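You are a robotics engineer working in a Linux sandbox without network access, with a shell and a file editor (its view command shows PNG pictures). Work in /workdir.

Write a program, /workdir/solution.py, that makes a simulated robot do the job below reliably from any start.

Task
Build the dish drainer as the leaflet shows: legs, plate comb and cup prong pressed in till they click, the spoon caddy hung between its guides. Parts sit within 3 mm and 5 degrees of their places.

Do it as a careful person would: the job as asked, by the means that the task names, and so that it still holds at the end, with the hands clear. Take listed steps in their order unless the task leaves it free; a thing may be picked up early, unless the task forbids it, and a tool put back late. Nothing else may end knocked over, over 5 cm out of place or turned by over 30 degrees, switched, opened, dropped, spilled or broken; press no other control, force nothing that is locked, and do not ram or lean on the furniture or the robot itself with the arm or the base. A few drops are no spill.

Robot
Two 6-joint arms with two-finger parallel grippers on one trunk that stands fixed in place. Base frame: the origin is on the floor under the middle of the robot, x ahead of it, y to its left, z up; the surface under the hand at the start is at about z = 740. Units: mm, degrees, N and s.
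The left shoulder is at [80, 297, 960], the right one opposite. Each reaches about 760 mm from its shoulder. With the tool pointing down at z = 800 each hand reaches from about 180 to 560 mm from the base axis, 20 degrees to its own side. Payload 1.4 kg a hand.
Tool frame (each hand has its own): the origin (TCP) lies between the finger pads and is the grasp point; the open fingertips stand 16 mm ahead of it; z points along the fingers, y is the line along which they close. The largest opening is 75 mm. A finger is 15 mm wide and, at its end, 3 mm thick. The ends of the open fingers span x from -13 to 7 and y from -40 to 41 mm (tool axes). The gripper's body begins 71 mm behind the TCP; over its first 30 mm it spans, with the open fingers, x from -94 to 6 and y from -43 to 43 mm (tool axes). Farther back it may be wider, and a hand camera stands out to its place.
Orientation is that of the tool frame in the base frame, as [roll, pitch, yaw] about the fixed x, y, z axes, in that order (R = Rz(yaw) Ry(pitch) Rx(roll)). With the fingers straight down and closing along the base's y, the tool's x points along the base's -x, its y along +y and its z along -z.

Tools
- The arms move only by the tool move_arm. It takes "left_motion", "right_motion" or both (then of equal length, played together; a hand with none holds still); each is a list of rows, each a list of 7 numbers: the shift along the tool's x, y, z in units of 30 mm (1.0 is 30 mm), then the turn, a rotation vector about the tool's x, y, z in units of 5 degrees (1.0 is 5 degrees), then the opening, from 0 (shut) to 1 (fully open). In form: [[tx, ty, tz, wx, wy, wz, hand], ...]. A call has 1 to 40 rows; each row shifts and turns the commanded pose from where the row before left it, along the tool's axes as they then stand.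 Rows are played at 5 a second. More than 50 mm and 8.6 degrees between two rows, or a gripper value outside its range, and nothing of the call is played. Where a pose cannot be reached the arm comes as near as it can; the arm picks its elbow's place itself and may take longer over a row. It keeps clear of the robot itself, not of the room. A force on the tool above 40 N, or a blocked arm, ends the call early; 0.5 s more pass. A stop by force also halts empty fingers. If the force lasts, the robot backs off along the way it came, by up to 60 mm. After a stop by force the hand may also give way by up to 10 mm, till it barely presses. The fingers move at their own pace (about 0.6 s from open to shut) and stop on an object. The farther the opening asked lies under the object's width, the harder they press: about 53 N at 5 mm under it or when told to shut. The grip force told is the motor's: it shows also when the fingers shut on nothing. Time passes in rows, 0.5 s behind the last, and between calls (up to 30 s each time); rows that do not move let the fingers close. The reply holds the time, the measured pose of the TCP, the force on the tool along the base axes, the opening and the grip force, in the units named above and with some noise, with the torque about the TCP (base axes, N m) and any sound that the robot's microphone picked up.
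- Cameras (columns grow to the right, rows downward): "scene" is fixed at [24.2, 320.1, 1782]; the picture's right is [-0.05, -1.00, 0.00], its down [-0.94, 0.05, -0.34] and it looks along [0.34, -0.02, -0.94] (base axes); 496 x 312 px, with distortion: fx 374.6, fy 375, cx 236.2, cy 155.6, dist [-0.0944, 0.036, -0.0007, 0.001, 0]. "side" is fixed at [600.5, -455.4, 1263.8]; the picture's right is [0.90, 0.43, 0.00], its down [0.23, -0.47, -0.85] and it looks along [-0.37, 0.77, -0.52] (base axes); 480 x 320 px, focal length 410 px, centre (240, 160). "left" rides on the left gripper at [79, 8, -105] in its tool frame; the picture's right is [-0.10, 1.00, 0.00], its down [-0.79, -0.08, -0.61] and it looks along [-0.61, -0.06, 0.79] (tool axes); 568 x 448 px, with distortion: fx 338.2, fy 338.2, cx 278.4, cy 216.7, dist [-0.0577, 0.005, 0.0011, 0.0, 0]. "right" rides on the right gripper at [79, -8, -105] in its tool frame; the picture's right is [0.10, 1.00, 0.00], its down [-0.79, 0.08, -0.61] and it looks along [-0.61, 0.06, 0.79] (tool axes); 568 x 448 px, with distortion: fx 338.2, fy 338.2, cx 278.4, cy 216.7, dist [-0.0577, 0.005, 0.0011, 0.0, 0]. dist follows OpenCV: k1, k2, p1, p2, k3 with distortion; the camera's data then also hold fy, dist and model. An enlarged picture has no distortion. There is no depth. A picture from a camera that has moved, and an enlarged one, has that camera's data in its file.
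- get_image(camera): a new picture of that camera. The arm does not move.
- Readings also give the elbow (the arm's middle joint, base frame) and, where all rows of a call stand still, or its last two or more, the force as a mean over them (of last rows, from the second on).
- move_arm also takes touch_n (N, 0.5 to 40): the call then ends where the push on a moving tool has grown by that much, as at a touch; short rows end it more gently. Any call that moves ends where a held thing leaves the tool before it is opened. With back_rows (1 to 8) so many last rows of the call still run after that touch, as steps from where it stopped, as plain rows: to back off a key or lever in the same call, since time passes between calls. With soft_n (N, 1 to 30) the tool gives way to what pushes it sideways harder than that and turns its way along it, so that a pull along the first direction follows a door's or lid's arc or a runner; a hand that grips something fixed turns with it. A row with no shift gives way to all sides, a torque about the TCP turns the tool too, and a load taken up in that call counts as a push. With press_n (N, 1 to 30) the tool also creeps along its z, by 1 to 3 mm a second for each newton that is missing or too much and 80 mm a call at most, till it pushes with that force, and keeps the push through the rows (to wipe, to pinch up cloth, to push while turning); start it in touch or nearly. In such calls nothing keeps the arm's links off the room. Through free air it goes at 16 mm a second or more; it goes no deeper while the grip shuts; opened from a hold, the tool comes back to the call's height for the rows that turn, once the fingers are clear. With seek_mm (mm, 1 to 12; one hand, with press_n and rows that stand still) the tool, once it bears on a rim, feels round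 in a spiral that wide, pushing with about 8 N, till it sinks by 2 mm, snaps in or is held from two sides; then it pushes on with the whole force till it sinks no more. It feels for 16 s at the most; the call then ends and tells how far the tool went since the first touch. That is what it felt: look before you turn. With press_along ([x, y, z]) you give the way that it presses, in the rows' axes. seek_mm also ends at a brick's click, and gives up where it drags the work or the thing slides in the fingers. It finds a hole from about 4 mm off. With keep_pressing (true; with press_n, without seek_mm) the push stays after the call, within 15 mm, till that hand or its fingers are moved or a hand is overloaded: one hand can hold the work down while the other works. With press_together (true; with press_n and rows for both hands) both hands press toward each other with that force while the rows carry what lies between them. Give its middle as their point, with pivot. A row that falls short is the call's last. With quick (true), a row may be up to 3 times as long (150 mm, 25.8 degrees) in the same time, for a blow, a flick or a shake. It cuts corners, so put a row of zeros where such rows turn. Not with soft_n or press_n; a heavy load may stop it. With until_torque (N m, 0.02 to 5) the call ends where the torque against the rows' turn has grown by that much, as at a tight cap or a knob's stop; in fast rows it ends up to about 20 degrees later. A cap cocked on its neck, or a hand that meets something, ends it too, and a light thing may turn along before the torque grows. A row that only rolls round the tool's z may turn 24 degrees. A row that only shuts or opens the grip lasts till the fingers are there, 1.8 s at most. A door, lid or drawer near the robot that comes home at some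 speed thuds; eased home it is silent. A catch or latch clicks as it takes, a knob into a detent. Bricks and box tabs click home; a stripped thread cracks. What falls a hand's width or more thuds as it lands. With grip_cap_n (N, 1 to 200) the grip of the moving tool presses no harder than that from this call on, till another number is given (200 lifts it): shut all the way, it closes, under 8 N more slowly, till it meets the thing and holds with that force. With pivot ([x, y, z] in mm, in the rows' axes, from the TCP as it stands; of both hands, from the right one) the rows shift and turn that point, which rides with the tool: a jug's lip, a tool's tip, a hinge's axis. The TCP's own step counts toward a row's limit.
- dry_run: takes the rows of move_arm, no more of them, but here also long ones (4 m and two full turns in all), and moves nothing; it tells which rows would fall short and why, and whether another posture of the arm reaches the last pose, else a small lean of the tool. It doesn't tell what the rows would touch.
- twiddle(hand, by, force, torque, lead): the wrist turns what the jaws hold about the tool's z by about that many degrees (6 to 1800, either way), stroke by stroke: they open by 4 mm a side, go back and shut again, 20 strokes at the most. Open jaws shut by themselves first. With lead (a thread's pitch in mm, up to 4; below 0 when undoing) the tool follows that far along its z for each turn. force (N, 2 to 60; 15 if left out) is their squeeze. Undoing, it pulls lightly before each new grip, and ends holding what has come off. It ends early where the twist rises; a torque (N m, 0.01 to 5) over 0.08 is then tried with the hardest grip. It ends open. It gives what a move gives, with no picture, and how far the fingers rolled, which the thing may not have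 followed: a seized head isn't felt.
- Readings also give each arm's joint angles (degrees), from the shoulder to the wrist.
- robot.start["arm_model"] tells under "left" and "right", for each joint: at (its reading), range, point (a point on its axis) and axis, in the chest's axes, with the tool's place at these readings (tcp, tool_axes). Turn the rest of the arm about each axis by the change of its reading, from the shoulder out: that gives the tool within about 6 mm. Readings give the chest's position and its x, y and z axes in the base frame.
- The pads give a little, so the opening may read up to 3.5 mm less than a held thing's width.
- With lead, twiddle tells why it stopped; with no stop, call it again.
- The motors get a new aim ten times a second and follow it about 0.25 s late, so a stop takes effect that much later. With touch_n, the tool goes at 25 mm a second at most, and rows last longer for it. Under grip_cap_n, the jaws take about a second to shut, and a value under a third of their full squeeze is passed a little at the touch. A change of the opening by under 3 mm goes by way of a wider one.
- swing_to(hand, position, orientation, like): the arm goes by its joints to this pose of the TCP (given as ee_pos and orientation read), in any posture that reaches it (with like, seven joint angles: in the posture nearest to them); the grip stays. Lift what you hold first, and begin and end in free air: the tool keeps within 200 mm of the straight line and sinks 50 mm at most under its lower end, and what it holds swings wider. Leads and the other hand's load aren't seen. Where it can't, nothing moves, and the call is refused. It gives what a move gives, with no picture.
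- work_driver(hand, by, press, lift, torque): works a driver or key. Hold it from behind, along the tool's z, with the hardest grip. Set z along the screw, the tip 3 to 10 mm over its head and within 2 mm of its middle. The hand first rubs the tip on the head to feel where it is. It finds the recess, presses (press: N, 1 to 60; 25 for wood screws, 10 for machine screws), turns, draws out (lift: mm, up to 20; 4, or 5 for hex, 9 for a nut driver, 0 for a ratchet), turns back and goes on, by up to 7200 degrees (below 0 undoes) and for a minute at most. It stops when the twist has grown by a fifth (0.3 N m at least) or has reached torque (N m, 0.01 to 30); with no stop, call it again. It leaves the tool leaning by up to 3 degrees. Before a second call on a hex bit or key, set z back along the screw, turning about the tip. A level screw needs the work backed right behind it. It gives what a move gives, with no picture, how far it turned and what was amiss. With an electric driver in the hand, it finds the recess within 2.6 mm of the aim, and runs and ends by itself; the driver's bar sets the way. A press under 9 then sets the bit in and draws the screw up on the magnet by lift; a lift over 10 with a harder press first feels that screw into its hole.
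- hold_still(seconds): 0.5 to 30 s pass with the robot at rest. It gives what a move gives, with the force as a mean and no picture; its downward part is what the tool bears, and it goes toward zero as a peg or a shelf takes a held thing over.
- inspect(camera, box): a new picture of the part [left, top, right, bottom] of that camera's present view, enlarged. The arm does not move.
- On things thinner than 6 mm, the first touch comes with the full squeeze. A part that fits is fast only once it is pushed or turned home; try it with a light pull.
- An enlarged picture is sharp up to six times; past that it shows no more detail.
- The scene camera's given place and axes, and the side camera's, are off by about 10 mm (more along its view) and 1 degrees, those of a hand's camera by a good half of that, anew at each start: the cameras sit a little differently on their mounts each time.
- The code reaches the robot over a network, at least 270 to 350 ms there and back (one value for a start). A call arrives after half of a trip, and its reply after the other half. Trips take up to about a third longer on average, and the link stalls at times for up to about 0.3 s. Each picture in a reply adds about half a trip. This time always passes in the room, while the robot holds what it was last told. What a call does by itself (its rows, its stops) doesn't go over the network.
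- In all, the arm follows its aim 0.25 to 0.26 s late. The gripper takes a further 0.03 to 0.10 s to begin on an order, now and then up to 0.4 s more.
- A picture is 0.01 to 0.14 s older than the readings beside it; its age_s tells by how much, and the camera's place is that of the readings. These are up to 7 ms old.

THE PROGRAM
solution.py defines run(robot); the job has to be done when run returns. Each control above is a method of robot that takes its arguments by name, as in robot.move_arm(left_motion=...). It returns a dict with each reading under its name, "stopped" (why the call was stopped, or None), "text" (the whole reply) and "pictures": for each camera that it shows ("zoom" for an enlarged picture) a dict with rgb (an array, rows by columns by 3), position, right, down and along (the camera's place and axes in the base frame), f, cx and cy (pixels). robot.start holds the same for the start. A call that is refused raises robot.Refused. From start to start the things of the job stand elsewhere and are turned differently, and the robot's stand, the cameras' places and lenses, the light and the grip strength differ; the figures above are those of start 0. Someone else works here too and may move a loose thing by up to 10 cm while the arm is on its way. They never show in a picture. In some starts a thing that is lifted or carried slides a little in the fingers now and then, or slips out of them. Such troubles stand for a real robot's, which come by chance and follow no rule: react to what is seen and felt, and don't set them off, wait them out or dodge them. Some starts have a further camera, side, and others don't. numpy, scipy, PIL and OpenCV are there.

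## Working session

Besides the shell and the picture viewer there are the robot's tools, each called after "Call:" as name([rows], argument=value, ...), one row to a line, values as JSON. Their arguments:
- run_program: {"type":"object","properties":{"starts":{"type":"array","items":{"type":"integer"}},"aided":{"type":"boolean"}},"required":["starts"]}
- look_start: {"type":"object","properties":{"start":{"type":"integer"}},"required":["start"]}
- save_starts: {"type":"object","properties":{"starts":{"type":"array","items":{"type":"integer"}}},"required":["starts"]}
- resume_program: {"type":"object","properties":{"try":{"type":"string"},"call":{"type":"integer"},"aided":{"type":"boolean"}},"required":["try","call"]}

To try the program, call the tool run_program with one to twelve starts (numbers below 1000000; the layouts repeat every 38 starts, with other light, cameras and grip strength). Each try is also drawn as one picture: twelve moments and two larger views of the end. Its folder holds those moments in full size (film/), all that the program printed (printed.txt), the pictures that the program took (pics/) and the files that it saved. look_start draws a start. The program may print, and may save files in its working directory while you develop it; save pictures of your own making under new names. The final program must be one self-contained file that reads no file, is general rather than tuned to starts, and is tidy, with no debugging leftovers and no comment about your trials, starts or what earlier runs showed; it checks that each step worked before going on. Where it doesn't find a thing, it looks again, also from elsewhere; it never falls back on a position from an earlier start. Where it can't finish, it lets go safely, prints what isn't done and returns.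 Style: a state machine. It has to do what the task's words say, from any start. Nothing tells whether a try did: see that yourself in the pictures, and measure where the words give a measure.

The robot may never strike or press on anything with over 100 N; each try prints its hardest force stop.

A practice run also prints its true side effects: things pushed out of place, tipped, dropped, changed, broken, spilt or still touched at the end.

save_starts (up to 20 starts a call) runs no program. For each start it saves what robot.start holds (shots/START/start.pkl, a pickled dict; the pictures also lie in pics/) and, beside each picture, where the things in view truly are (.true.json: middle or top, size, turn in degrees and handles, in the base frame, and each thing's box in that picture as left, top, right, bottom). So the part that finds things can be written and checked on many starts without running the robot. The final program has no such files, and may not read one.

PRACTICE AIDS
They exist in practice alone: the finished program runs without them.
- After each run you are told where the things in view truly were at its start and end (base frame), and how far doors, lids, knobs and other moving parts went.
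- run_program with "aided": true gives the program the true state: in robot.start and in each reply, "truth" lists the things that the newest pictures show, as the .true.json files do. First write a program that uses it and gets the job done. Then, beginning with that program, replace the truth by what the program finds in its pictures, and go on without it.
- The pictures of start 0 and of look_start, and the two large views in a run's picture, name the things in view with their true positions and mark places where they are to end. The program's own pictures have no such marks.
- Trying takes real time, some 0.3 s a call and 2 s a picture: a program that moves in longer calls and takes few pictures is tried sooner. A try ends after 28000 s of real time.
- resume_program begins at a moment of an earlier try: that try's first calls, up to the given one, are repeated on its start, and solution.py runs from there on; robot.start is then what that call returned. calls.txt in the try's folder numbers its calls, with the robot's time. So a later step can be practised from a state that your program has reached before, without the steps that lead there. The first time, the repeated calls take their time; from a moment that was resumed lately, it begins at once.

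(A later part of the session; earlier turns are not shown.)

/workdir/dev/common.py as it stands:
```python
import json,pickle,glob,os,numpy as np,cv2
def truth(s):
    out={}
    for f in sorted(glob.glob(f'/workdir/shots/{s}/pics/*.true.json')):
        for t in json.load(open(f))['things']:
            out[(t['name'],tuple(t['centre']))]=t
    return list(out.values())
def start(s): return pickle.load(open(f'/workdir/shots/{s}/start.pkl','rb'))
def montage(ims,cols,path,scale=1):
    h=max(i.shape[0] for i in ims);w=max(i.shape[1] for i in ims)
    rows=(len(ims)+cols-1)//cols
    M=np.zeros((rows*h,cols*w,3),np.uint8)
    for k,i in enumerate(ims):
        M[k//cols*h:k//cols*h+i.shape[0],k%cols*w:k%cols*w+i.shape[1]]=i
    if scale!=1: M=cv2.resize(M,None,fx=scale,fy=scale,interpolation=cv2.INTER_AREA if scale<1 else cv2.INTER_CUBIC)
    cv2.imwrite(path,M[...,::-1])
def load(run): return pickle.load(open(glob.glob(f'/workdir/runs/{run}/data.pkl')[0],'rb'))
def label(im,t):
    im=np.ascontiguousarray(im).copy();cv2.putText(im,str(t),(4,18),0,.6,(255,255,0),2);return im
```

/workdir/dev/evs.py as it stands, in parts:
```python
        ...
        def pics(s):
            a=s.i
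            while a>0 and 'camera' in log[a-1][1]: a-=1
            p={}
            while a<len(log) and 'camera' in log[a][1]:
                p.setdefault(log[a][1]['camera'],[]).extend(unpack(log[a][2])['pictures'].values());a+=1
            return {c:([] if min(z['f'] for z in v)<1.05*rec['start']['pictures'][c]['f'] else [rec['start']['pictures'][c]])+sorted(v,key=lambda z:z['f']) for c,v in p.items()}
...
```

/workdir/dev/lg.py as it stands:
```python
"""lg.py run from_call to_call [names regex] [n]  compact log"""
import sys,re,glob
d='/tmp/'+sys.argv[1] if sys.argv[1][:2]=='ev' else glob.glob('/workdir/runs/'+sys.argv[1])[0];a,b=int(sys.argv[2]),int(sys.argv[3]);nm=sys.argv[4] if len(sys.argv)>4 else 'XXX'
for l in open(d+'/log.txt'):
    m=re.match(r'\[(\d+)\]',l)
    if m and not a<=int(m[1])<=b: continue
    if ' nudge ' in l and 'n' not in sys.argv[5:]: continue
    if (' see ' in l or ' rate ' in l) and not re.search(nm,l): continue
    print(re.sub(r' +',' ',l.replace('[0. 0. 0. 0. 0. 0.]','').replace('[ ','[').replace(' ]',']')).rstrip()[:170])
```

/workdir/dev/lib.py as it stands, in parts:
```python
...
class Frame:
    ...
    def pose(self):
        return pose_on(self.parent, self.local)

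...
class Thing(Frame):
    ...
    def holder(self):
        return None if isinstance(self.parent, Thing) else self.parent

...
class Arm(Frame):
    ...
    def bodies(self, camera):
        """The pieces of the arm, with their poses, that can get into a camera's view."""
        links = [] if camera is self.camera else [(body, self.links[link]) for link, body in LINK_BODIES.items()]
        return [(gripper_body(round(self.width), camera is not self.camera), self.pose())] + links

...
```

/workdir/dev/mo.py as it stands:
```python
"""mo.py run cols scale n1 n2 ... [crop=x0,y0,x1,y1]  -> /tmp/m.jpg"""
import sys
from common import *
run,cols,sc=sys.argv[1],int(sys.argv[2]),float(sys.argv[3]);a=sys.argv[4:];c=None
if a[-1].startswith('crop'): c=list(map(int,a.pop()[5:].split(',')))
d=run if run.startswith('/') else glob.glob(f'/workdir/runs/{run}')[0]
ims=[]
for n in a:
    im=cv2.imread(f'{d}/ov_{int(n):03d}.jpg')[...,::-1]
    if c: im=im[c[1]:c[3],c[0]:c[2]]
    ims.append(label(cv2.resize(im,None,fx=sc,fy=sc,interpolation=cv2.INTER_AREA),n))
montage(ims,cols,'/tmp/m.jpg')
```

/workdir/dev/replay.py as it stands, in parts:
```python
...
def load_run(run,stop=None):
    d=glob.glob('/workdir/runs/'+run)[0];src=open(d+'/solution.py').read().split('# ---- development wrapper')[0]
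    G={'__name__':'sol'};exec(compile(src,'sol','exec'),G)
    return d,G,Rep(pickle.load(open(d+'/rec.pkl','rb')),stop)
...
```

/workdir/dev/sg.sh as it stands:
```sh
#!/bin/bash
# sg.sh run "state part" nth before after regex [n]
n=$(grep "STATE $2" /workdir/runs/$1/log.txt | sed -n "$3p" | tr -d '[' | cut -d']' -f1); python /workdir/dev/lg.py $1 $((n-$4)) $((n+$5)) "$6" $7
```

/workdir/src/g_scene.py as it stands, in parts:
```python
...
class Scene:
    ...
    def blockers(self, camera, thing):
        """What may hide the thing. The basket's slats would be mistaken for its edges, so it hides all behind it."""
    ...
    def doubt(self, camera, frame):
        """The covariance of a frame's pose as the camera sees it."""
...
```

Call:
run_program(starts=[72,74,81,82,83,84,87,88,89,90,91,92], aided=true)

```text
start 72: the program ran to its end; ended at 960 s after 954 calls; force stops 0; side effects: none; picture: runs/024_start72/film.png
truly, at the start (base frame, mm): drainer drip pan middle [450.0, 172.0, 751.0], turned 0.0 degrees; drainer basket middle [463.0, 447.0, 772.0], turned -24.0 degrees; spoon caddy middle [437.0, -246.0, 782.0], turned -2.0 degrees; drainer leg middle [430.0, -82.0, 784.0], turned 87.0 degrees; drainer leg middle [427.0, -141.0, 784.0], turned 87.0 degrees; drainer leg middle [490.0, -84.0, 784.0], turned 87.0 degrees; drainer leg middle [487.0, -144.0, 784.0], turned 87.0 degrees; plate comb middle [578.0, -123.0, 771.0], turned -93.0 degrees; cup prong middle [573.0, -243.0, 787.0], turned 87.0 degrees; yellow parts tray middle [506.0, -165.0, 750.0], turned -93.0 degrees
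truly, at the end (base frame, mm): drainer drip pan middle [453.0, 178.0, 751.0], turned 1.0 degrees; drainer basket middle [453.0, 178.0, 844.0], turned 2.0 degrees; spoon caddy middle [517.0, 69.0, 835.0], turned 2.0 degrees; drainer leg middle [567.0, 251.0, 787.0], turned 121.0 degrees; drainer leg middle [337.0, 246.0, 787.0], turned 121.0 degrees; drainer leg middle [570.0, 111.0, 787.0], turned 121.0 degrees; drainer leg middle [340.0, 106.0, 787.0], turned 120.0 degrees; plate comb middle [403.0, 177.0, 844.0], turned 1.0 degrees; cup prong middle [529.0, 180.0, 860.0], turned 148.0 degrees
approach: the basket is not where it was
press: stopped in row 4 (right hand): the arm was blocked; the commanded pose is now the measured one
The dish drainer is built.
 leg:l(1)*8 leg:l(1)*12 leg:r(3)*12 leg:r(1)*8 bas:l! bas:l(16)(3) com:r(-0)*4 pro:r(5)! cad:r(15)(7)(15)(7)(15)(7)(14)(1) | wall 908 cpu 85

start 74: the program ran to its end; ended at 923 s after 848 calls; force stops 0; side effects: none; picture: runs/024_start74/film.png
truly, at the start (base frame, mm): drainer drip pan middle [464.0, 159.0, 751.0], turned -96.0 degrees; drainer basket middle [425.0, 490.0, 772.0], turned -113.0 degrees; spoon caddy middle [419.0, -255.0, 782.0], turned -80.0 degrees; drainer leg middle [358.0, -114.0, 784.0], turned 100.0 degrees; drainer leg middle [369.0, -173.0, 784.0], turned 100.0 degrees; drainer leg middle [417.0, -103.0, 784.0], turned 100.0 degrees; drainer leg middle [428.0, -162.0, 784.0], turned 100.0 degrees; plate comb middle [512.0, -121.0, 771.0], turned -80.0 degrees; cup prong middle [523.0, -231.0, 787.0], turned 141.0 degrees; yellow parts tray middle [452.0, -178.0, 750.0], turned -80.0 degrees
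truly, at the end (base frame, mm): drainer drip pan middle [465.0, 158.0, 751.0], turned -96.0 degrees; drainer basket middle [466.0, 159.0, 844.0], turned 85.0 degrees; spoon caddy middle [582.0, 208.0, 835.0], turned 85.0 degrees; drainer leg middle [546.0, 266.0, 787.0], turned 129.0 degrees; drainer leg middle [524.0, 37.0, 787.0], turned 114.0 degrees; drainer leg middle [407.0, 280.0, 787.0], turned 143.0 degrees; drainer leg middle [384.0, 51.0, 787.0], turned 115.0 degrees; plate comb middle [461.0, 109.0, 844.0], turned -95.0 degrees; cup prong middle [473.0, 233.0, 860.0], turned -119.0 degrees
The dish drainer is built.
 leg:l(0)*12 leg:l(1)*12 leg:l(1)*12 leg:r(2)*12 bas:l(3) com:r(-0)*4 pro:r_ pro:l(6)*15 cad:r_ cad:l(15)(0) | wall 836 cpu 91

start 81: the program ran to its end; ended at 973 s after 888 calls; force stops 0; side effects: none; picture: runs/024_start81/film.png
truly, at the start (base frame, mm): drainer drip pan middle [482.0, 348.0, 751.0], turned 95.0 degrees; drainer basket middle [500.0, 654.0, 772.0], turned 169.0 degrees; spoon caddy middle [473.0, -92.0, 782.0], turned -93.0 degrees; drainer leg middle [445.0, 60.0, 784.0], turned 87.0 degrees; drainer leg middle [443.0, 0.0, 784.0], turned 87.0 degrees; drainer leg middle [505.0, 57.0, 784.0], turned 87.0 degrees; drainer leg middle [503.0, -3.0, 784.0], turned 87.0 degrees; plate comb middle [594.0, 18.0, 771.0], turned -93.0 degrees; cup prong middle [570.0, -76.0, 787.0], turned -39.0 degrees; yellow parts tray middle [522.0, -24.0, 750.0], turned -93.0 degrees
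truly, at the end (base frame, mm): drainer drip pan middle [484.0, 350.0, 751.0], turned 95.0 degrees; drainer basket middle [484.0, 350.0, 844.0], turned 95.0 degrees; spoon caddy middle [589.0, 419.0, 835.0], turned 95.0 degrees; drainer leg middle [544.0, 470.0, 787.0], turned 156.0 degrees; drainer leg middle [405.0, 459.0, 787.0], turned 155.0 degrees; drainer leg middle [563.0, 241.0, 787.0], turned 110.0 degrees; drainer leg middle [424.0, 229.0, 787.0], turned 110.0 degrees; plate comb middle [488.0, 300.0, 844.0], turned -85.0 degrees; cup prong middle [477.0, 425.0, 860.0], turned 11.0 degrees
grip: the basket has slipped out
approach: the basket is not where it was
The dish drainer is built.
 leg:l(1)*12 leg:l(1)*12 leg:l(1)*12 leg:l(1)*12 bas:l! bas:l! bas:l(1) com:l(0)*4 pro:l(5)*12 cad:r_ cad:l(14)(6)(15)(0) | wall 897 cpu 87

start 82: the program ran to its end; ended at 793 s after 709 calls; force stops 0; side effects: none; picture: runs/024_start82/film.png
truly, at the start (base frame, mm): drainer drip pan middle [442.0, 344.0, 751.0], turned -91.0 degrees; drainer basket middle [451.0, 712.0, 772.0], turned -54.0 degrees; spoon caddy middle [411.0, -116.0, 782.0], turned -82.0 degrees; drainer leg middle [356.0, 28.0, 784.0], turned 98.0 degrees; drainer leg middle [365.0, -31.0, 784.0], turned 98.0 degrees; drainer leg middle [416.0, 36.0, 784.0], turned 98.0 degrees; drainer leg middle [424.0, -23.0, 784.0], turned 98.0 degrees; plate comb middle [510.0, 15.0, 771.0], turned -82.0 degrees; cup prong middle [511.0, -107.0, 787.0], turned 76.0 degrees; yellow parts tray middle [447.0, -40.0, 750.0], turned -82.0 degrees
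truly, at the end (base frame, mm): drainer drip pan middle [445.0, 344.0, 751.0], turned -91.0 degrees; drainer basket middle [446.0, 344.0, 844.0], turned -91.0 degrees; spoon caddy middle [333.0, 287.0, 835.0], turned -91.0 degrees; drainer leg middle [518.0, 457.0, 787.0], turned 163.0 degrees; drainer leg middle [512.0, 227.0, 787.0], turned 134.0 degrees; drainer leg middle [378.0, 461.0, 787.0], turned 149.0 degrees; drainer leg middle [372.0, 231.0, 787.0], turned 119.0 degrees; plate comb middle [447.0, 394.0, 844.0], turned 89.0 degrees; cup prong middle [444.0, 269.0, 860.0], turned 103.0 degrees
The dish drainer is built.
 leg:l(1)*12 leg:l(1)*12 leg:l(1)*12 leg:l(1)*8 bas:l(2) com:l(0)*4 pro:l(5)*12 cad:l(15)(6)(15)(1) | wall 789 cpu 87

start 83: the program ran to its end; ended at 874 s after 794 calls; force stops 0; side effects: none; picture: runs/024_start83/film.png
truly, at the start (base frame, mm): drainer drip pan middle [439.0, 301.0, 751.0], turned -18.0 degrees; drainer basket middle [429.0, 605.0, 772.0], turned 158.0 degrees; spoon caddy middle [417.0, -69.0, 782.0], turned -89.0 degrees; drainer leg middle [380.0, 80.0, 784.0], turned 91.0 degrees; drainer leg middle [381.0, 20.0, 784.0], turned 91.0 degrees; drainer leg middle [440.0, 81.0, 784.0], turned 91.0 degrees; drainer leg middle [441.0, 21.0, 784.0], turned 91.0 degrees; plate comb middle [530.0, 49.0, 771.0], turned -89.0 degrees; cup prong middle [533.0, -71.0, 787.0], turned 91.0 degrees; yellow parts tray middle [461.0, 2.0, 750.0], turned -89.0 degrees; drainer leaflet middle [728.0, 302.0, 873.0], turned -89.0 degrees
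truly, at the end (base frame, mm): drainer drip pan middle [438.0, 301.0, 751.0], turned -18.0 degrees; drainer basket middle [438.0, 300.0, 844.0], turned 162.0 degrees; spoon caddy middle [416.0, 425.0, 835.0], turned 162.0 degrees; drainer leg middle [569.0, 331.0, 787.0], turned 133.0 degrees; drainer leg middle [350.0, 403.0, 787.0], turned 147.0 degrees; drainer leg middle [525.0, 198.0, 787.0], turned 102.0 degrees; drainer leg middle [306.0, 270.0, 787.0], turned 72.0 degrees; plate comb middle [485.0, 285.0, 844.0], turned -18.0 degrees; cup prong middle [366.0, 324.0, 860.0], turned 148.0 degrees
The dish drainer is built.
 leg:l(1)*12 leg:l(1)*12 leg:l(1)*8 leg:l(1)*12 bas:l(1) com:l(0)*4 pro:l(8)(3)*15 cad:r_ cad:l(15)(1) | wall 802 cpu 81

start 84: the program ran to its end; ended at 901 s after 838 calls; force stops 0; side effects: none; picture: runs/024_start84/film.png
truly, at the start (base frame, mm): drainer drip pan middle [489.0, 192.0, 751.0], turned -88.0 degrees; drainer basket middle [493.0, 551.0, 772.0], turned -112.0 degrees; spoon caddy middle [480.0, -248.0, 782.0], turned -87.0 degrees; drainer leg middle [437.0, -100.0, 784.0], turned 93.0 degrees; drainer leg middle [441.0, -160.0, 784.0], turned 93.0 degrees; drainer leg middle [497.0, -97.0, 784.0], turned 93.0 degrees; drainer leg middle [501.0, -156.0, 784.0], turned 93.0 degrees; plate comb middle [589.0, -126.0, 771.0], turned -87.0 degrees; cup prong middle [578.0, -243.0, 787.0], turned 18.0 degrees; yellow parts tray middle [522.0, -175.0, 750.0], turned -87.0 degrees
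truly, at the end (base frame, mm): drainer drip pan middle [493.0, 190.0, 751.0], turned -88.0 degrees; drainer basket middle [494.0, 190.0, 844.0], turned -88.0 degrees; spoon caddy middle [385.0, 127.0, 835.0], turned -88.0 degrees; drainer leg middle [559.0, 308.0, 787.0], turned 137.0 degrees; drainer leg middle [567.0, 78.0, 787.0], turned 122.0 degrees; drainer leg middle [419.0, 303.0, 787.0], turned 138.0 degrees; drainer leg middle [427.0, 73.0, 787.0], turned 123.0 degrees; plate comb middle [492.0, 240.0, 844.0], turned 92.0 degrees; cup prong middle [496.0, 115.0, 860.0], turned 36.0 degrees
The dish drainer is built.
 leg:l(1)*12 leg:l(2)*12 leg:l(2)*12 leg:r(1)*12 bas:l(2) com:r_ com:l(9)(9)(-0)*4 pro:r(6)*12 cad:r(13)(1) | wall 819 cpu 79

start 87: the program ran to its end; ended at 821 s after 747 calls; force stops 0; side effects: none; picture: runs/024_start87/film.png
truly, at the start (base frame, mm): drainer drip pan middle [462.0, 125.0, 751.0], turned 11.0 degrees; drainer basket middle [431.0, 432.0, 772.0], turned -147.0 degrees; spoon caddy middle [398.0, -232.0, 782.0], turned -94.0 degrees; drainer leg middle [375.0, -80.0, 784.0], turned 86.0 degrees; drainer leg middle [370.0, -139.0, 784.0], turned 86.0 degrees; drainer leg middle [434.0, -84.0, 784.0], turned 86.0 degrees; drainer leg middle [430.0, -144.0, 784.0], turned 86.0 degrees; plate comb middle [522.0, -125.0, 771.0], turned -94.0 degrees; cup prong middle [513.0, -245.0, 787.0], turned 86.0 degrees; yellow parts tray middle [449.0, -165.0, 750.0], turned -94.0 degrees
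truly, at the end (base frame, mm): drainer drip pan middle [465.0, 123.0, 751.0], turned 11.0 degrees; drainer basket middle [465.0, 123.0, 844.0], turned -169.0 degrees; spoon caddy middle [386.0, 221.0, 835.0], turned -169.0 degrees; drainer leg middle [565.0, 213.0, 787.0], turned 131.0 degrees; drainer leg middle [339.0, 171.0, 787.0], turned 86.0 degrees; drainer leg middle [591.0, 76.0, 787.0], turned 116.0 degrees; drainer leg middle [365.0, 33.0, 787.0], turned 115.0 degrees; plate comb middle [514.0, 132.0, 844.0], turned -169.0 degrees; cup prong middle [392.0, 109.0, 860.0], turned 126.0 degrees
The dish drainer is built.
 leg:l(1)*12 leg:l(1)*8 leg:l(1)*12 leg:r(1)*8 bas:l(0) com:l(-0)*4 pro:r(6)*12 cad:r_ cad:l(14)(1) | wall 783 cpu 82

start 88: the program ran to its end; ended at 939 s after 817 calls; force stops 0; side effects: none; picture: runs/024_start88/film.png
truly, at the start (base frame, mm): drainer drip pan middle [515.0, 173.0, 751.0], turned -159.0 degrees; drainer basket middle [647.0, 488.0, 772.0], turned 176.0 degrees; spoon caddy middle [502.0, -226.0, 782.0], turned -89.0 degrees; drainer leg middle [465.0, -77.0, 784.0], turned 91.0 degrees; drainer leg middle [466.0, -137.0, 784.0], turned 91.0 degrees; drainer leg middle [525.0, -76.0, 784.0], turned 91.0 degrees; drainer leg middle [526.0, -136.0, 784.0], turned 91.0 degrees; plate comb middle [601.0, -125.0, 771.0], turned -122.0 degrees; cup prong middle [618.0, -229.0, 787.0], turned 91.0 degrees; yellow parts tray middle [546.0, -156.0, 750.0], turned -89.0 degrees
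truly, at the end (base frame, mm): drainer drip pan middle [519.0, 176.0, 751.0], turned -159.0 degrees; drainer basket middle [520.0, 176.0, 844.0], turned -159.0 degrees; spoon caddy middle [424.0, 258.0, 835.0], turned -159.0 degrees; drainer leg middle [602.0, 282.0, 787.0], turned 141.0 degrees; drainer leg middle [652.0, 152.0, 787.0], turned 126.0 degrees; drainer leg middle [387.0, 201.0, 787.0], turned 126.0 degrees; drainer leg middle [437.0, 70.0, 787.0], turned 111.0 degrees; plate comb middle [566.0, 194.0, 844.0], turned -159.0 degrees; cup prong middle [450.0, 149.0, 860.0], turned 112.0 degrees
The dish drainer is built.
 leg:l(1)*12 leg:l(12)(1)*8 leg:r(2)*8 leg:r(1)*12 bas:l(2) com:l(0)*4 pro:r(6)*12 cad:r_ cad:l(15)(0) | wall 837 cpu 80

start 89: the program ran to its end; ended at 888 s after 814 calls; force stops 0; side effects: none; picture: runs/024_start89/film.png
truly, at the start (base frame, mm): drainer drip pan middle [460.0, 111.0, 751.0], turned -95.0 degrees; drainer basket middle [461.0, 508.0, 772.0], turned -17.0 degrees; spoon caddy middle [468.0, -265.0, 782.0], turned -88.0 degrees; drainer leg middle [429.0, -117.0, 784.0], turned 92.0 degrees; drainer leg middle [431.0, -177.0, 784.0], turned 92.0 degrees; drainer leg middle [489.0, -115.0, 784.0], turned 92.0 degrees; drainer leg middle [491.0, -175.0, 784.0], turned 92.0 degrees; plate comb middle [580.0, -147.0, 771.0], turned -88.0 degrees; cup prong middle [584.0, -267.0, 787.0], turned 92.0 degrees; yellow parts tray middle [512.0, -194.0, 750.0], turned -88.0 degrees
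truly, at the end (base frame, mm): drainer drip pan middle [464.0, 111.0, 751.0], turned -95.0 degrees; drainer basket middle [465.0, 111.0, 844.0], turned -95.0 degrees; spoon caddy middle [349.0, 63.0, 835.0], turned -95.0 degrees; drainer leg middle [545.0, 219.0, 787.0], turned 130.0 degrees; drainer leg middle [523.0, -10.0, 787.0], turned 100.0 degrees; drainer leg middle [405.0, 232.0, 787.0], turned 115.0 degrees; drainer leg middle [384.0, 3.0, 787.0], turned 116.0 degrees; plate comb middle [469.0, 161.0, 844.0], turned -96.0 degrees; cup prong middle [458.0, 36.0, 860.0], turned 132.0 degrees
The dish drainer is built.
 leg:l(13)(1)*12 leg:l(1)*12 leg:r(2)*8 leg:r(1)*12 bas:l(1) com:r_ com:r(1)*4 pro:r(6)*12 cad:r(14)(7)(14)(1) | wall 846 cpu 91

start 90: the program ran to its end; ended at 993 s after 931 calls; force stops 0; side effects: none; picture: runs/024_start90/film.png
truly, at the start (base frame, mm): drainer drip pan middle [437.0, 177.0, 751.0], turned -172.0 degrees; drainer basket middle [449.0, 550.0, 772.0], turned -82.0 degrees; spoon caddy middle [409.0, -204.0, 782.0], turned -96.0 degrees; drainer leg middle [391.0, -51.0, 784.0], turned 84.0 degrees; drainer leg middle [385.0, -111.0, 784.0], turned 84.0 degrees; drainer leg middle [451.0, -58.0, 784.0], turned 84.0 degrees; drainer leg middle [444.0, -117.0, 784.0], turned 84.0 degrees; plate comb middle [537.0, -102.0, 771.0], turned -96.0 degrees; cup prong middle [545.0, -202.0, 787.0], turned 72.0 degrees; yellow parts tray middle [462.0, -139.0, 750.0], turned -96.0 degrees; drainer leaflet middle [730.0, 160.0, 873.0], turned -90.0 degrees
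truly, at the end (base frame, mm): drainer drip pan middle [440.0, 176.0, 751.0], turned -172.0 degrees; drainer basket middle [441.0, 176.0, 844.0], turned -172.0 degrees; spoon caddy middle [366.0, 278.0, 835.0], turned -172.0 degrees; drainer leg middle [545.0, 261.0, 787.0], turned 113.0 degrees; drainer leg middle [564.0, 123.0, 787.0], turned 113.0 degrees; drainer leg middle [317.0, 230.0, 787.0], turned 53.0 degrees; drainer leg middle [336.0, 91.0, 787.0], turned 112.0 degrees; plate comb middle [490.0, 183.0, 844.0], turned -172.0 degrees; cup prong middle [367.0, 166.0, 860.0], turned 109.0 degrees
grip: the basket has slipped out
set_down: the caddy does not come down
set_down: the caddy does not come down
set_down: the caddy does not come down
set_down: the caddy does not come down
The dish drainer is built.
 leg:l(1)*12 leg:l(0)*12 leg:l(1)*12 leg:r(1)*12 bas:l! bas:l(0) com:l(0)*4 pro:r(6)*12 cad:r_!_!_!_!_ cad:l(15)(1) | wall 896 cpu 95

start 91: the program ran to its end; ended at 998 s after 863 calls; force stops 0; side effects: none; picture: runs/024_start91/film.png
truly, at the start (base frame, mm): drainer drip pan middle [456.0, 202.0, 751.0], turned 73.0 degrees; drainer basket middle [428.0, 557.0, 772.0], turned 79.0 degrees; spoon caddy middle [454.0, -205.0, 782.0], turned -83.0 degrees; drainer leg middle [402.0, -60.0, 784.0], turned 97.0 degrees; drainer leg middle [410.0, -120.0, 784.0], turned 97.0 degrees; drainer leg middle [462.0, -53.0, 784.0], turned 97.0 degrees; drainer leg middle [469.0, -112.0, 784.0], turned 97.0 degrees; plate comb middle [555.0, -77.0, 771.0], turned -83.0 degrees; cup prong middle [584.0, -176.0, 787.0], turned 22.0 degrees; yellow parts tray middle [491.0, -130.0, 750.0], turned -83.0 degrees
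truly, at the end (base frame, mm): drainer drip pan middle [456.0, 202.0, 751.0], turned 74.0 degrees; drainer basket middle [456.0, 203.0, 844.0], turned 74.0 degrees; spoon caddy middle [580.0, 230.0, 835.0], turned 74.0 degrees; drainer leg middle [556.0, 293.0, 787.0], turned 148.0 degrees; drainer leg middle [491.0, 72.0, 787.0], turned 118.0 degrees; drainer leg middle [421.0, 332.0, 787.0], turned 149.0 degrees; drainer leg middle [356.0, 112.0, 787.0], turned 134.0 degrees; plate comb middle [442.0, 155.0, 844.0], turned -107.0 degrees; cup prong middle [477.0, 275.0, 860.0], turned 96.0 degrees
The dish drainer is built.
 leg:l(1)*12 leg:l(2)*12 leg:l(1)*12 leg:r(2)*12 bas:l(3) com:r(-0)*4 pro:r_ pro:l(5)*12 cad:r_ cad:l(15)(1) | wall 854 cpu 84

start 92: the program ran to its end; ended at 767 s after 736 calls; force stops 0; side effects: none; picture: runs/024_start92/film.png
truly, at the start (base frame, mm): drainer drip pan middle [409.0, 160.0, 751.0], turned -165.0 degrees; drainer basket middle [440.0, 578.0, 772.0], turned -51.0 degrees; spoon caddy middle [407.0, -216.0, 782.0], turned -125.0 degrees; drainer leg middle [358.0, -65.0, 784.0], turned 91.0 degrees; drainer leg middle [359.0, -125.0, 784.0], turned 91.0 degrees; drainer leg middle [418.0, -63.0, 784.0], turned 91.0 degrees; drainer leg middle [419.0, -123.0, 784.0], turned 91.0 degrees; plate comb middle [509.0, -97.0, 771.0], turned -89.0 degrees; cup prong middle [511.0, -217.0, 787.0], turned 91.0 degrees; yellow parts tray middle [440.0, -143.0, 750.0], turned -89.0 degrees; drainer leaflet middle [712.0, 159.0, 873.0], turned -89.0 degrees
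truly, at the end (base frame, mm): drainer drip pan middle [409.0, 160.0, 751.0], turned -165.0 degrees; drainer basket middle [410.0, 160.0, 844.0], turned -164.0 degrees; spoon caddy middle [321.0, 250.0, 835.0], turned -164.0 degrees; drainer leg middle [501.0, 258.0, 787.0], turned 150.0 degrees; drainer leg middle [280.0, 197.0, 787.0], turned 135.0 degrees; drainer leg middle [539.0, 123.0, 787.0], turned 121.0 degrees; drainer leg middle [317.0, 62.0, 787.0], turned 120.0 degrees; plate comb middle [458.0, 173.0, 844.0], turned 16.0 degrees; cup prong middle [337.0, 139.0, 860.0], turned 137.0 degrees
The dish drainer is built.
 leg:l(1)*12 leg:l(0)*12 leg:r(15)(3)*8 leg:r(2)*12 bas:l(1) com:l(0)*4 pro:r(6)*12 cad:l(15)(0) | wall 721 cpu 70
```

```bash
cd /workdir/dev; ./sg.sh 024_start90 "set_down caddy" 1 6 40 'caddy' | cut -c1-130 | grep -v -E "survey|search|examine|choose|recover" | head -50; echo; ./sg.sh 024_start90 "grip basket" 1 2 12 'basket' | cut -c1-150; echo;  ./sg.sh 024_start81 "grip basket" 1 2 24 'basket' | cut -c1-150; ls ../runs/024_start90 | grep ov_4[0-5] | tr '\n' ' '
```

```text
[410] lower True 1.2 miss [-0.2 0.1 0.1] max 0.28 rot [0. 0.1 0.2] F [-0.3 -0.4 0.3] h
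[410] STATE grip caddy t=742
[411] width 55.1 [-0.7 0.2 0.8]
[413] see right caddy* ok 0.48/161 0.48/161 0.48/161 [0.9 3.4 -0.4 2.3 -0.4 -0.3] T [3.3 -6.1 2.1]
[413] STATE carry caddy t=747
[413] PLAN caddy right 10.44 lean 7.74 [-0.2 -4.8 64.9] w 55 False [285. -24.1 740.]
[415] see right caddy* ok 0.41/161 0.37/160 0.37/161 [0. -0.2 0.2 0.1 -0.1 0.1] T [6.2 -3.8 3.]
[415] STATE set_down caddy t=754
[417] see right caddy* ?? 0.28/163 0.36/160 0.38/164 T [5.2 -3.5 5.8]
[424] lower False 2.5 miss [0.7 0.1 -2.4] max 0.72 rot [-0.1 -0.1 0.1] F [-1.7 -1.3 6.1] h 6.45
[425] lower False None miss [ 0.5 -0. -12.6] max 0.49 rot [-0.2 -0.1 0.1] F [-2.4 -1.9 8.] h 6.65
[425] SETBACK the caddy does not come down
[430] SITS basket False [ 0.7 0.2 0.1 -0. 0.3 180.]
[430] SITS basket True [-0.7 -0.2 0.1 0.2 0. -0.]
[430] PLAN caddy right 14.43 lean 7.64 [-0.2 -4.5 64.7] w 55 False [285. -24.1 740.]
[430] STATE carry caddy t=778
[430] PLAN caddy right 14.43 lean 7.64 [-0.2 -4.5 64.7] w 55 False [285. -24.1 740.]
[432] see right caddy* ?? 0.29/163 0.40/160 0.41/160 T [6.9 -4.8 6.5]
[432] STATE set_down caddy t=787
[434] see right caddy* ?? 0.27/161 0.40/168 0.37/163 T [5.9 -3.4 8.6]
[439] lower False 2.5 miss [1.2 0.7 -4.9] max 1.38 rot [0.1 0. 0.1] F [-2.2 -1.6 7.6] h 8.94
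[440] lower False None miss [ 0.7 0.8 -14.7] max 1.12 rot [0.1 0. 0.2] F [-1.9 -1.8 10.] h 8.67
[440] SETBACK the caddy does not come down
[445] SITS basket False [ 0.7 0.3 0.2 -0. 0.3 180.]
[445] SITS basket True [-0.7 -0.3 0.2 0.2 0. -0.]
[445] PLAN caddy right 18.43 lean 7.62 [-0.2 -4.5 64.7] w 55 False [285. -24.1 740.]
[445] STATE carry caddy t=808
[445] PLAN caddy right 18.43 lean 7.62 [-0.2 -4.5 64.7] w 55 False [285. -24.1 740.]
[447] see right caddy* ?? 0.29/163 0.37/160 0.40/160 T [6. -4.4 8.9]
[447] STATE set_down caddy t=817
[449] see right caddy* ?? 0.29/162 0.36/162 0.42/164 T [6.7 -3.9 9.6]
[454] lower False 2.5 miss [1.2 0.4 -4.7] max 1.25 rot [0.2 -0.2 -0.] F [-1.3 -1.3 6.3] h 8.77
[455] lower False None miss [ 0.9 0.4 -14.6] max 1.01 rot [0.2 -0.2 -0.] F [-1.6 -1.3 9.2] h 8.68
[455] SETBACK the caddy does not come down

[242] lower True 1.2 miss [0.5 1.2 -0.4] max 1.32 rot [0.1 -0.4 -0.1] F [-0.4 0.2 0.3] h
[242] STATE grip basket t=465
[243] width 3.6 [-0. 0.1 0.5]
[244] SETBACK the basket has slipped out
[244] STATE recover basket t=471
[245] width 12.0 [-0.1 0. -0.8]
[246] STATE survey basket t=476
[252] rate scene basket 0.92
[252] rate scene basket 0.92
[252] rate scene basket 0.92
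[252] FIND scene basket True [453.5 543.8 772.] 0.01
[254] STATE search basket t=480
[254] STATE examine basket t=480
[254] STATE choose basket t=480
[254] PLAN basket left 1.94 lean 10.0 [-30. -88.2 49.] w 3.5 True [445.9 172.7 811.5]
[254] STATE approach basket t=480

[234] lower True 1.2 miss [-0.1 0. -0.1] max 0.06 rot [0.3 -0.2 -0.] F [-2.9 -1.3 -0.9] h
[234] STATE grip basket t=472
[235] width 3.7 [-0.5 -0.6 0.5]
[236] SETBACK the basket has slipped out
[236] STATE recover basket t=478
[237] width 12.1 [-0.5 -0.8 -0.4]
[238] STATE survey basket t=484
[244] rate scene basket 0.91
[244] rate scene basket 0.91
[244] rate scene basket 0.91
[244] rate scene basket 0.91
[244] rate scene basket 0.89
[244] FIND scene basket True [496.8 617.5 772.] 0.01
[246] STATE search basket t=489
[246] STATE examine basket t=489
[246] STATE choose basket t=489
[246] PLAN basket left 2.74 lean 10.0 [133.2 0. 49.] w 3.5 True [490.1 340.9 811.7]
[246] STATE approach basket t=489
[248] see left basket ok 0.56/793 0.56/793 [1.3 0.2 -0.5 -0. -0.3 -0.2] T [6.5 -7.7 0.]
[250] see left basket NO 0.07/687 0.09/691 T [-91.5 -20.7 0.]
[250] SETBACK the basket is not where it was
[250] STATE recover basket t=504
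[251] STATE survey basket t=508
[255] see scene basket NO 0.10/1300 0.12/1302 T [-91.3 -20.9 0.]
[258] rate scene basket 0.91
[258] rate scene basket 0.91
[258] rate scene basket 0.91
[258] rate scene basket 0.9
[258] FIND scene basket True [596.3 630.7 772.] 0.01
ov_401.jpg ov_403.jpg ov_405.jpg ov_413.jpg ov_415.jpg ov_417.jpg ov_428.jpg ov_429.jpg ov_430.jpg ov_432.jpg ov_434.jpg ov_443.jpg ov_444.jpg ov_445.jpg ov_447.jpg ov_449.jpg ov_458.jpg ov_459.jpg 
```

```bash
cd /workdir/dev; python mo.py 024_start90 2 0.9 413 415 417 449 crop=200,100,950,700; python lg.py 024_start90 455 480 caddy | grep -E "see|height|lower" | cut -c1-130; grep -h SITS ../runs/024_*/log.txt | grep -v -E "1[78][0-9]\." | grep caddy | cut -c1-100 | awk 'NR%2==0'
```

```text
[455] lower False None miss [ 0.9 0.4 -14.6] max 1.01 rot [0.2 -0.2 -0.] F [-1.6 -1.3 9.2] h 8.68
[462] see right caddy* ?? 0.28/163 0.37/161 0.39/161 T [6.3 -4.8 9.8]
[464] see right caddy* ?? 0.28/161 0.41/165 0.37/163 T [6. -4.3 9.]
[469] lower False 2.5 miss [0.7 0.6 -4.7] max 0.94 rot [-0.2 -0. 0.2] F [-1.7 -0.8 6.7] h 8.76
[470] lower False None miss [ 1.5 -0.2 -14.7] max 1.55 rot [-0.1 0.1 0.1] F [-1.4 -2.5 8.8] h 8.72
[477] see right caddy* ?? 0.27/163 0.37/162 0.39/161 T [7.5 -5.2 9.4]
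[479] see right caddy* ok 0.28/162 0.43/164 0.34/162 [-0.4 -3.1 -6.4 -1.9 0.3 -0.3] T [6.3 -6.5 2.2]
[548] SITS caddy True [ 1.1  0.   0.   0.8 -0.6 -0.2]
[487] SITS caddy True [-0.   0.3  0.9  0.8  0.1 -0.1]
[516] SITS caddy True [-0.2  0.4  0.6  1.2  0.  -0.2]
[416] SITS caddy True [-0.1 -0.3  0.4  0.7  0.2  0.1]
[459] SITS caddy True [-0.6  0.1  0.5  1.   0.3 -0.1]
[482] SITS caddy True [-0.7  0.4  0.3  1.   0.1  0.2]
[434] SITS caddy True [-0.1  0.1  0.3  1.1  0.4 -0.2]
[469] SITS caddy True [-0.3 -0.   0.1  0.9  0.4 -0.1]
[470] SITS caddy True [-0.6  0.9 -0.4  1.1 -0.2  0.3]
[540] SITS caddy True [ 0.1  0.4  0.6  1.5  0.2 -0. ]
[495] SITS caddy True [ 0.8 -0.2  0.6  0.6 -0.1  0. ]
[425] SITS caddy True [ 0.9 -0.8  0.7  0.4 -0.  -0. ]
```

View /tmp/m.jpg

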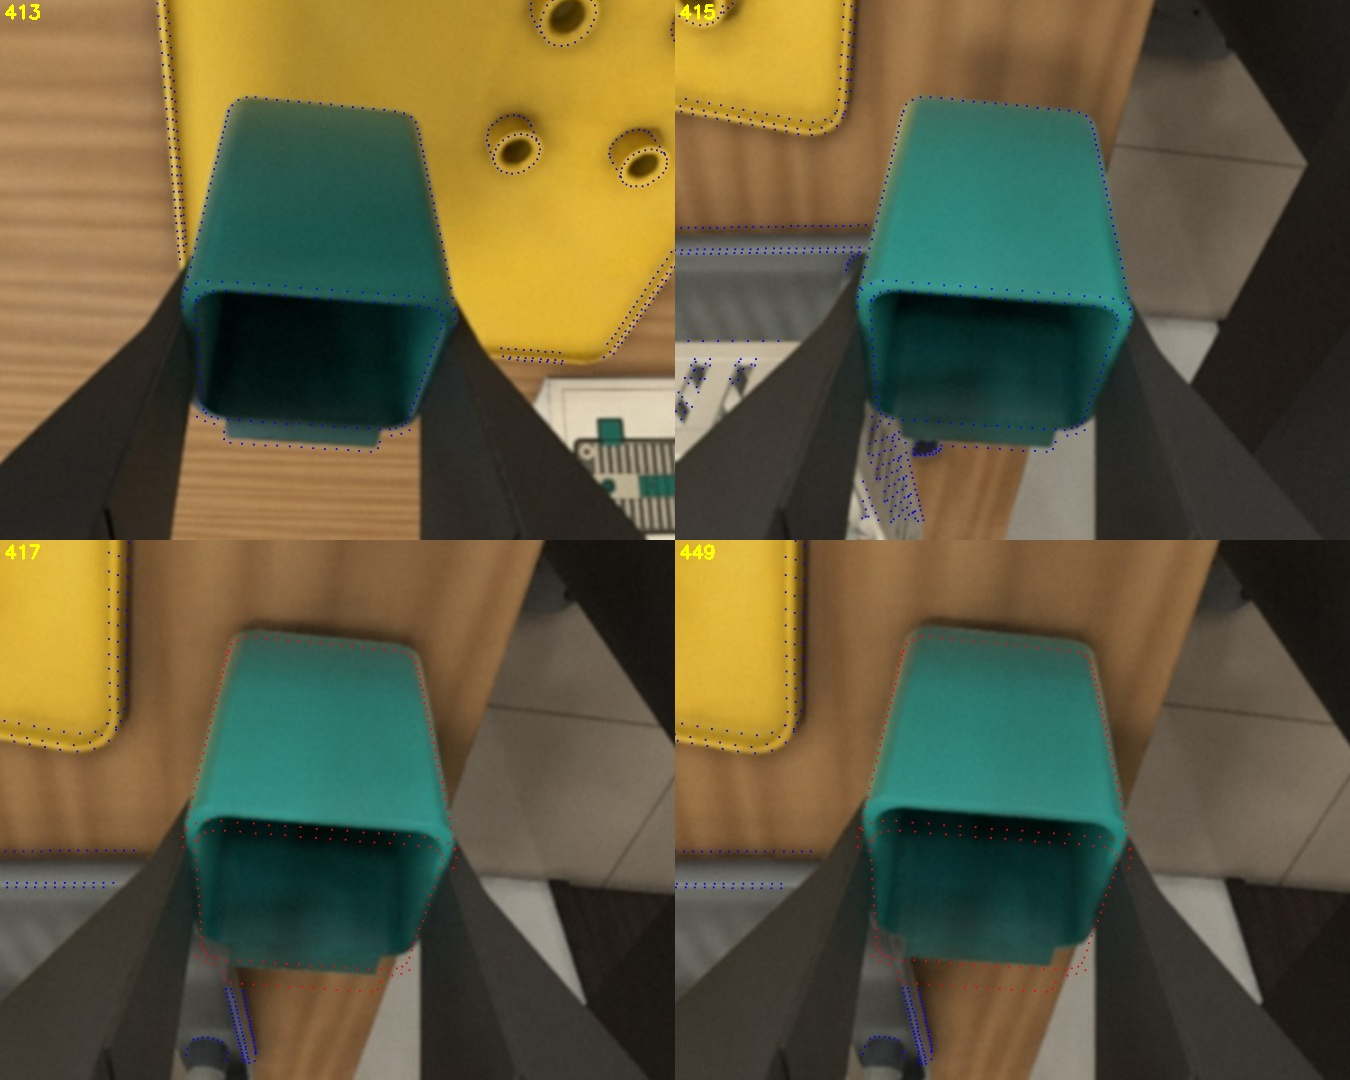

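```bash
cd /workdir/dev; cat > col.py <<'E'
"""col.py runs... : collects observation samples -> /tmp/smp/RUN.pkl"""
from replay import *
os.makedirs('/tmp/smp',exist_ok=True)
for run in sys.argv[1:]:
    d,G,R=load_run(run);J=G['Job'](R);out=[];bodies={};pics={}
    vi=G['View'].__init__
    def init(s,p): vi(s,p);s.call=R.i
    G['View'].__init__=init
    ob=G['Scene'].observe
    def key(b):
        k=(len(b.solids),round(float(abs(b.corners).sum()),2))
        if k not in bodies: bodies[k]=[(s.corners,s.hole and s.hole.corners) for s in b.solids]
        return k
    def observe(S,c,v,th):
        g=G['inv'](c.pose())@th.pose();cov=S.doubt(c,th);bl=[(key(b),p,m) for b,p,m in S.blockers(c,th)]
        r=ob(S,c,v,th)
        if G['Match'](v,th.shape,g,()).amount>12:
            out.append(dict(call=v.call,name='stand' if th.name=='pan' and len(th.shape.solids)>5 else th.name,cam=c.name,held=th.holder() is not None,guess=g,cov=cov,bl=bl,r=r,pose=G['inv'](c.pose())@th.pose(),world=th.pose()))
            pics[v.call]=list(R.log[v.call-1][2]['pictures'].values())[0]
        return r
    G['Scene'].observe=observe
    try: J.run()
    except End: pass
    pickle.dump((out,bodies,pics),open('/tmp/smp/%s.pkl'%run,'wb'))
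E
export OPENBLAS_NUM_THREADS=1; (python col.py 024_start{72,74,81,82,83,84} > /dev/null &  python col.py 024_start{87,88,89,90,91,92} >/dev/null; wait); ls -la /tmp/smp
```

```text
total 490448
drwxr-xr-x  2 agent agent     4096 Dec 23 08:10 .
drwxrwxrwt 33 root  root      4096 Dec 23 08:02 ..
-rw-r--r--  1 agent agent 45774004 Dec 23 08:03 024_start72.pkl
-rw-r--r--  1 agent agent 44756765 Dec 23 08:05 024_start74.pkl
-rw-r--r--  1 agent agent 48579001 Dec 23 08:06 024_start81.pkl
-rw-r--r--  1 agent agent 39320976 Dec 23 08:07 024_start82.pkl
-rw-r--r--  1 agent agent 39633130 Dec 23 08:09 024_start83.pkl
-rw-r--r--  1 agent agent 39383274 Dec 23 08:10 024_start84.pkl
-rw-r--r--  1 agent agent 37197899 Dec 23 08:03 024_start87.pkl
-rw-r--r--  1 agent agent 41106788 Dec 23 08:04 024_start88.pkl
-rw-r--r--  1 agent agent 43792532 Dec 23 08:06 024_start89.pkl
-rw-r--r--  1 agent agent 43930368 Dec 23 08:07 024_start90.pkl
-rw-r--r--  1 agent agent 41813842 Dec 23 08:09 024_start91.pkl
-rw-r--r--  1 agent agent 36880862 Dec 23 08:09 024_start92.pkl
```

```bash
cd /workdir; ls; ls dev src; wc -l src/*
```

```text
dev
pics
runs
shots
solution.py
src
start0
dev:
__pycache__
ba0.py
ba1.py
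ba_006_start11.pkl
ba_006_start16.pkl
ba_007_start0.pkl
ba_007_start33.pkl
ba_007_start36.pkl
baf.py
bg.py
build.py
col.py
common.py
dbg.py
drop.py
err.py
err2.py
evs.py
fake.py
hm.py
jm.py
kin.py
lg.py
lib.py
mo.py
models.py
ms.py
par.json
replay.py
sg.sh
show1.py
shw.py
sl.py
st.py
sub.py
t1.py
t_cal.py
t_ekf.py
t_find.py
t_plan.py
t_res.py
t_show.py
t_sur.py
tools.py
vis.py
x1.py
x2.py
x3.py
x4.py
xp.py

src:
a_geometry.py
b_shapes.py
c_vision.py
d_parts.py
e_belief.py
f_arm.py
g_scene.py
h_find.py
i_plan.py
j_job.py
  145 src/a_geometry.py
  112 src/b_shapes.py
  201 src/c_vision.py
  183 src/d_parts.py
  135 src/e_belief.py
  186 src/f_arm.py
  157 src/g_scene.py
  133 src/h_find.py
  213 src/i_plan.py
  417 src/j_job.py
 1882 total
```

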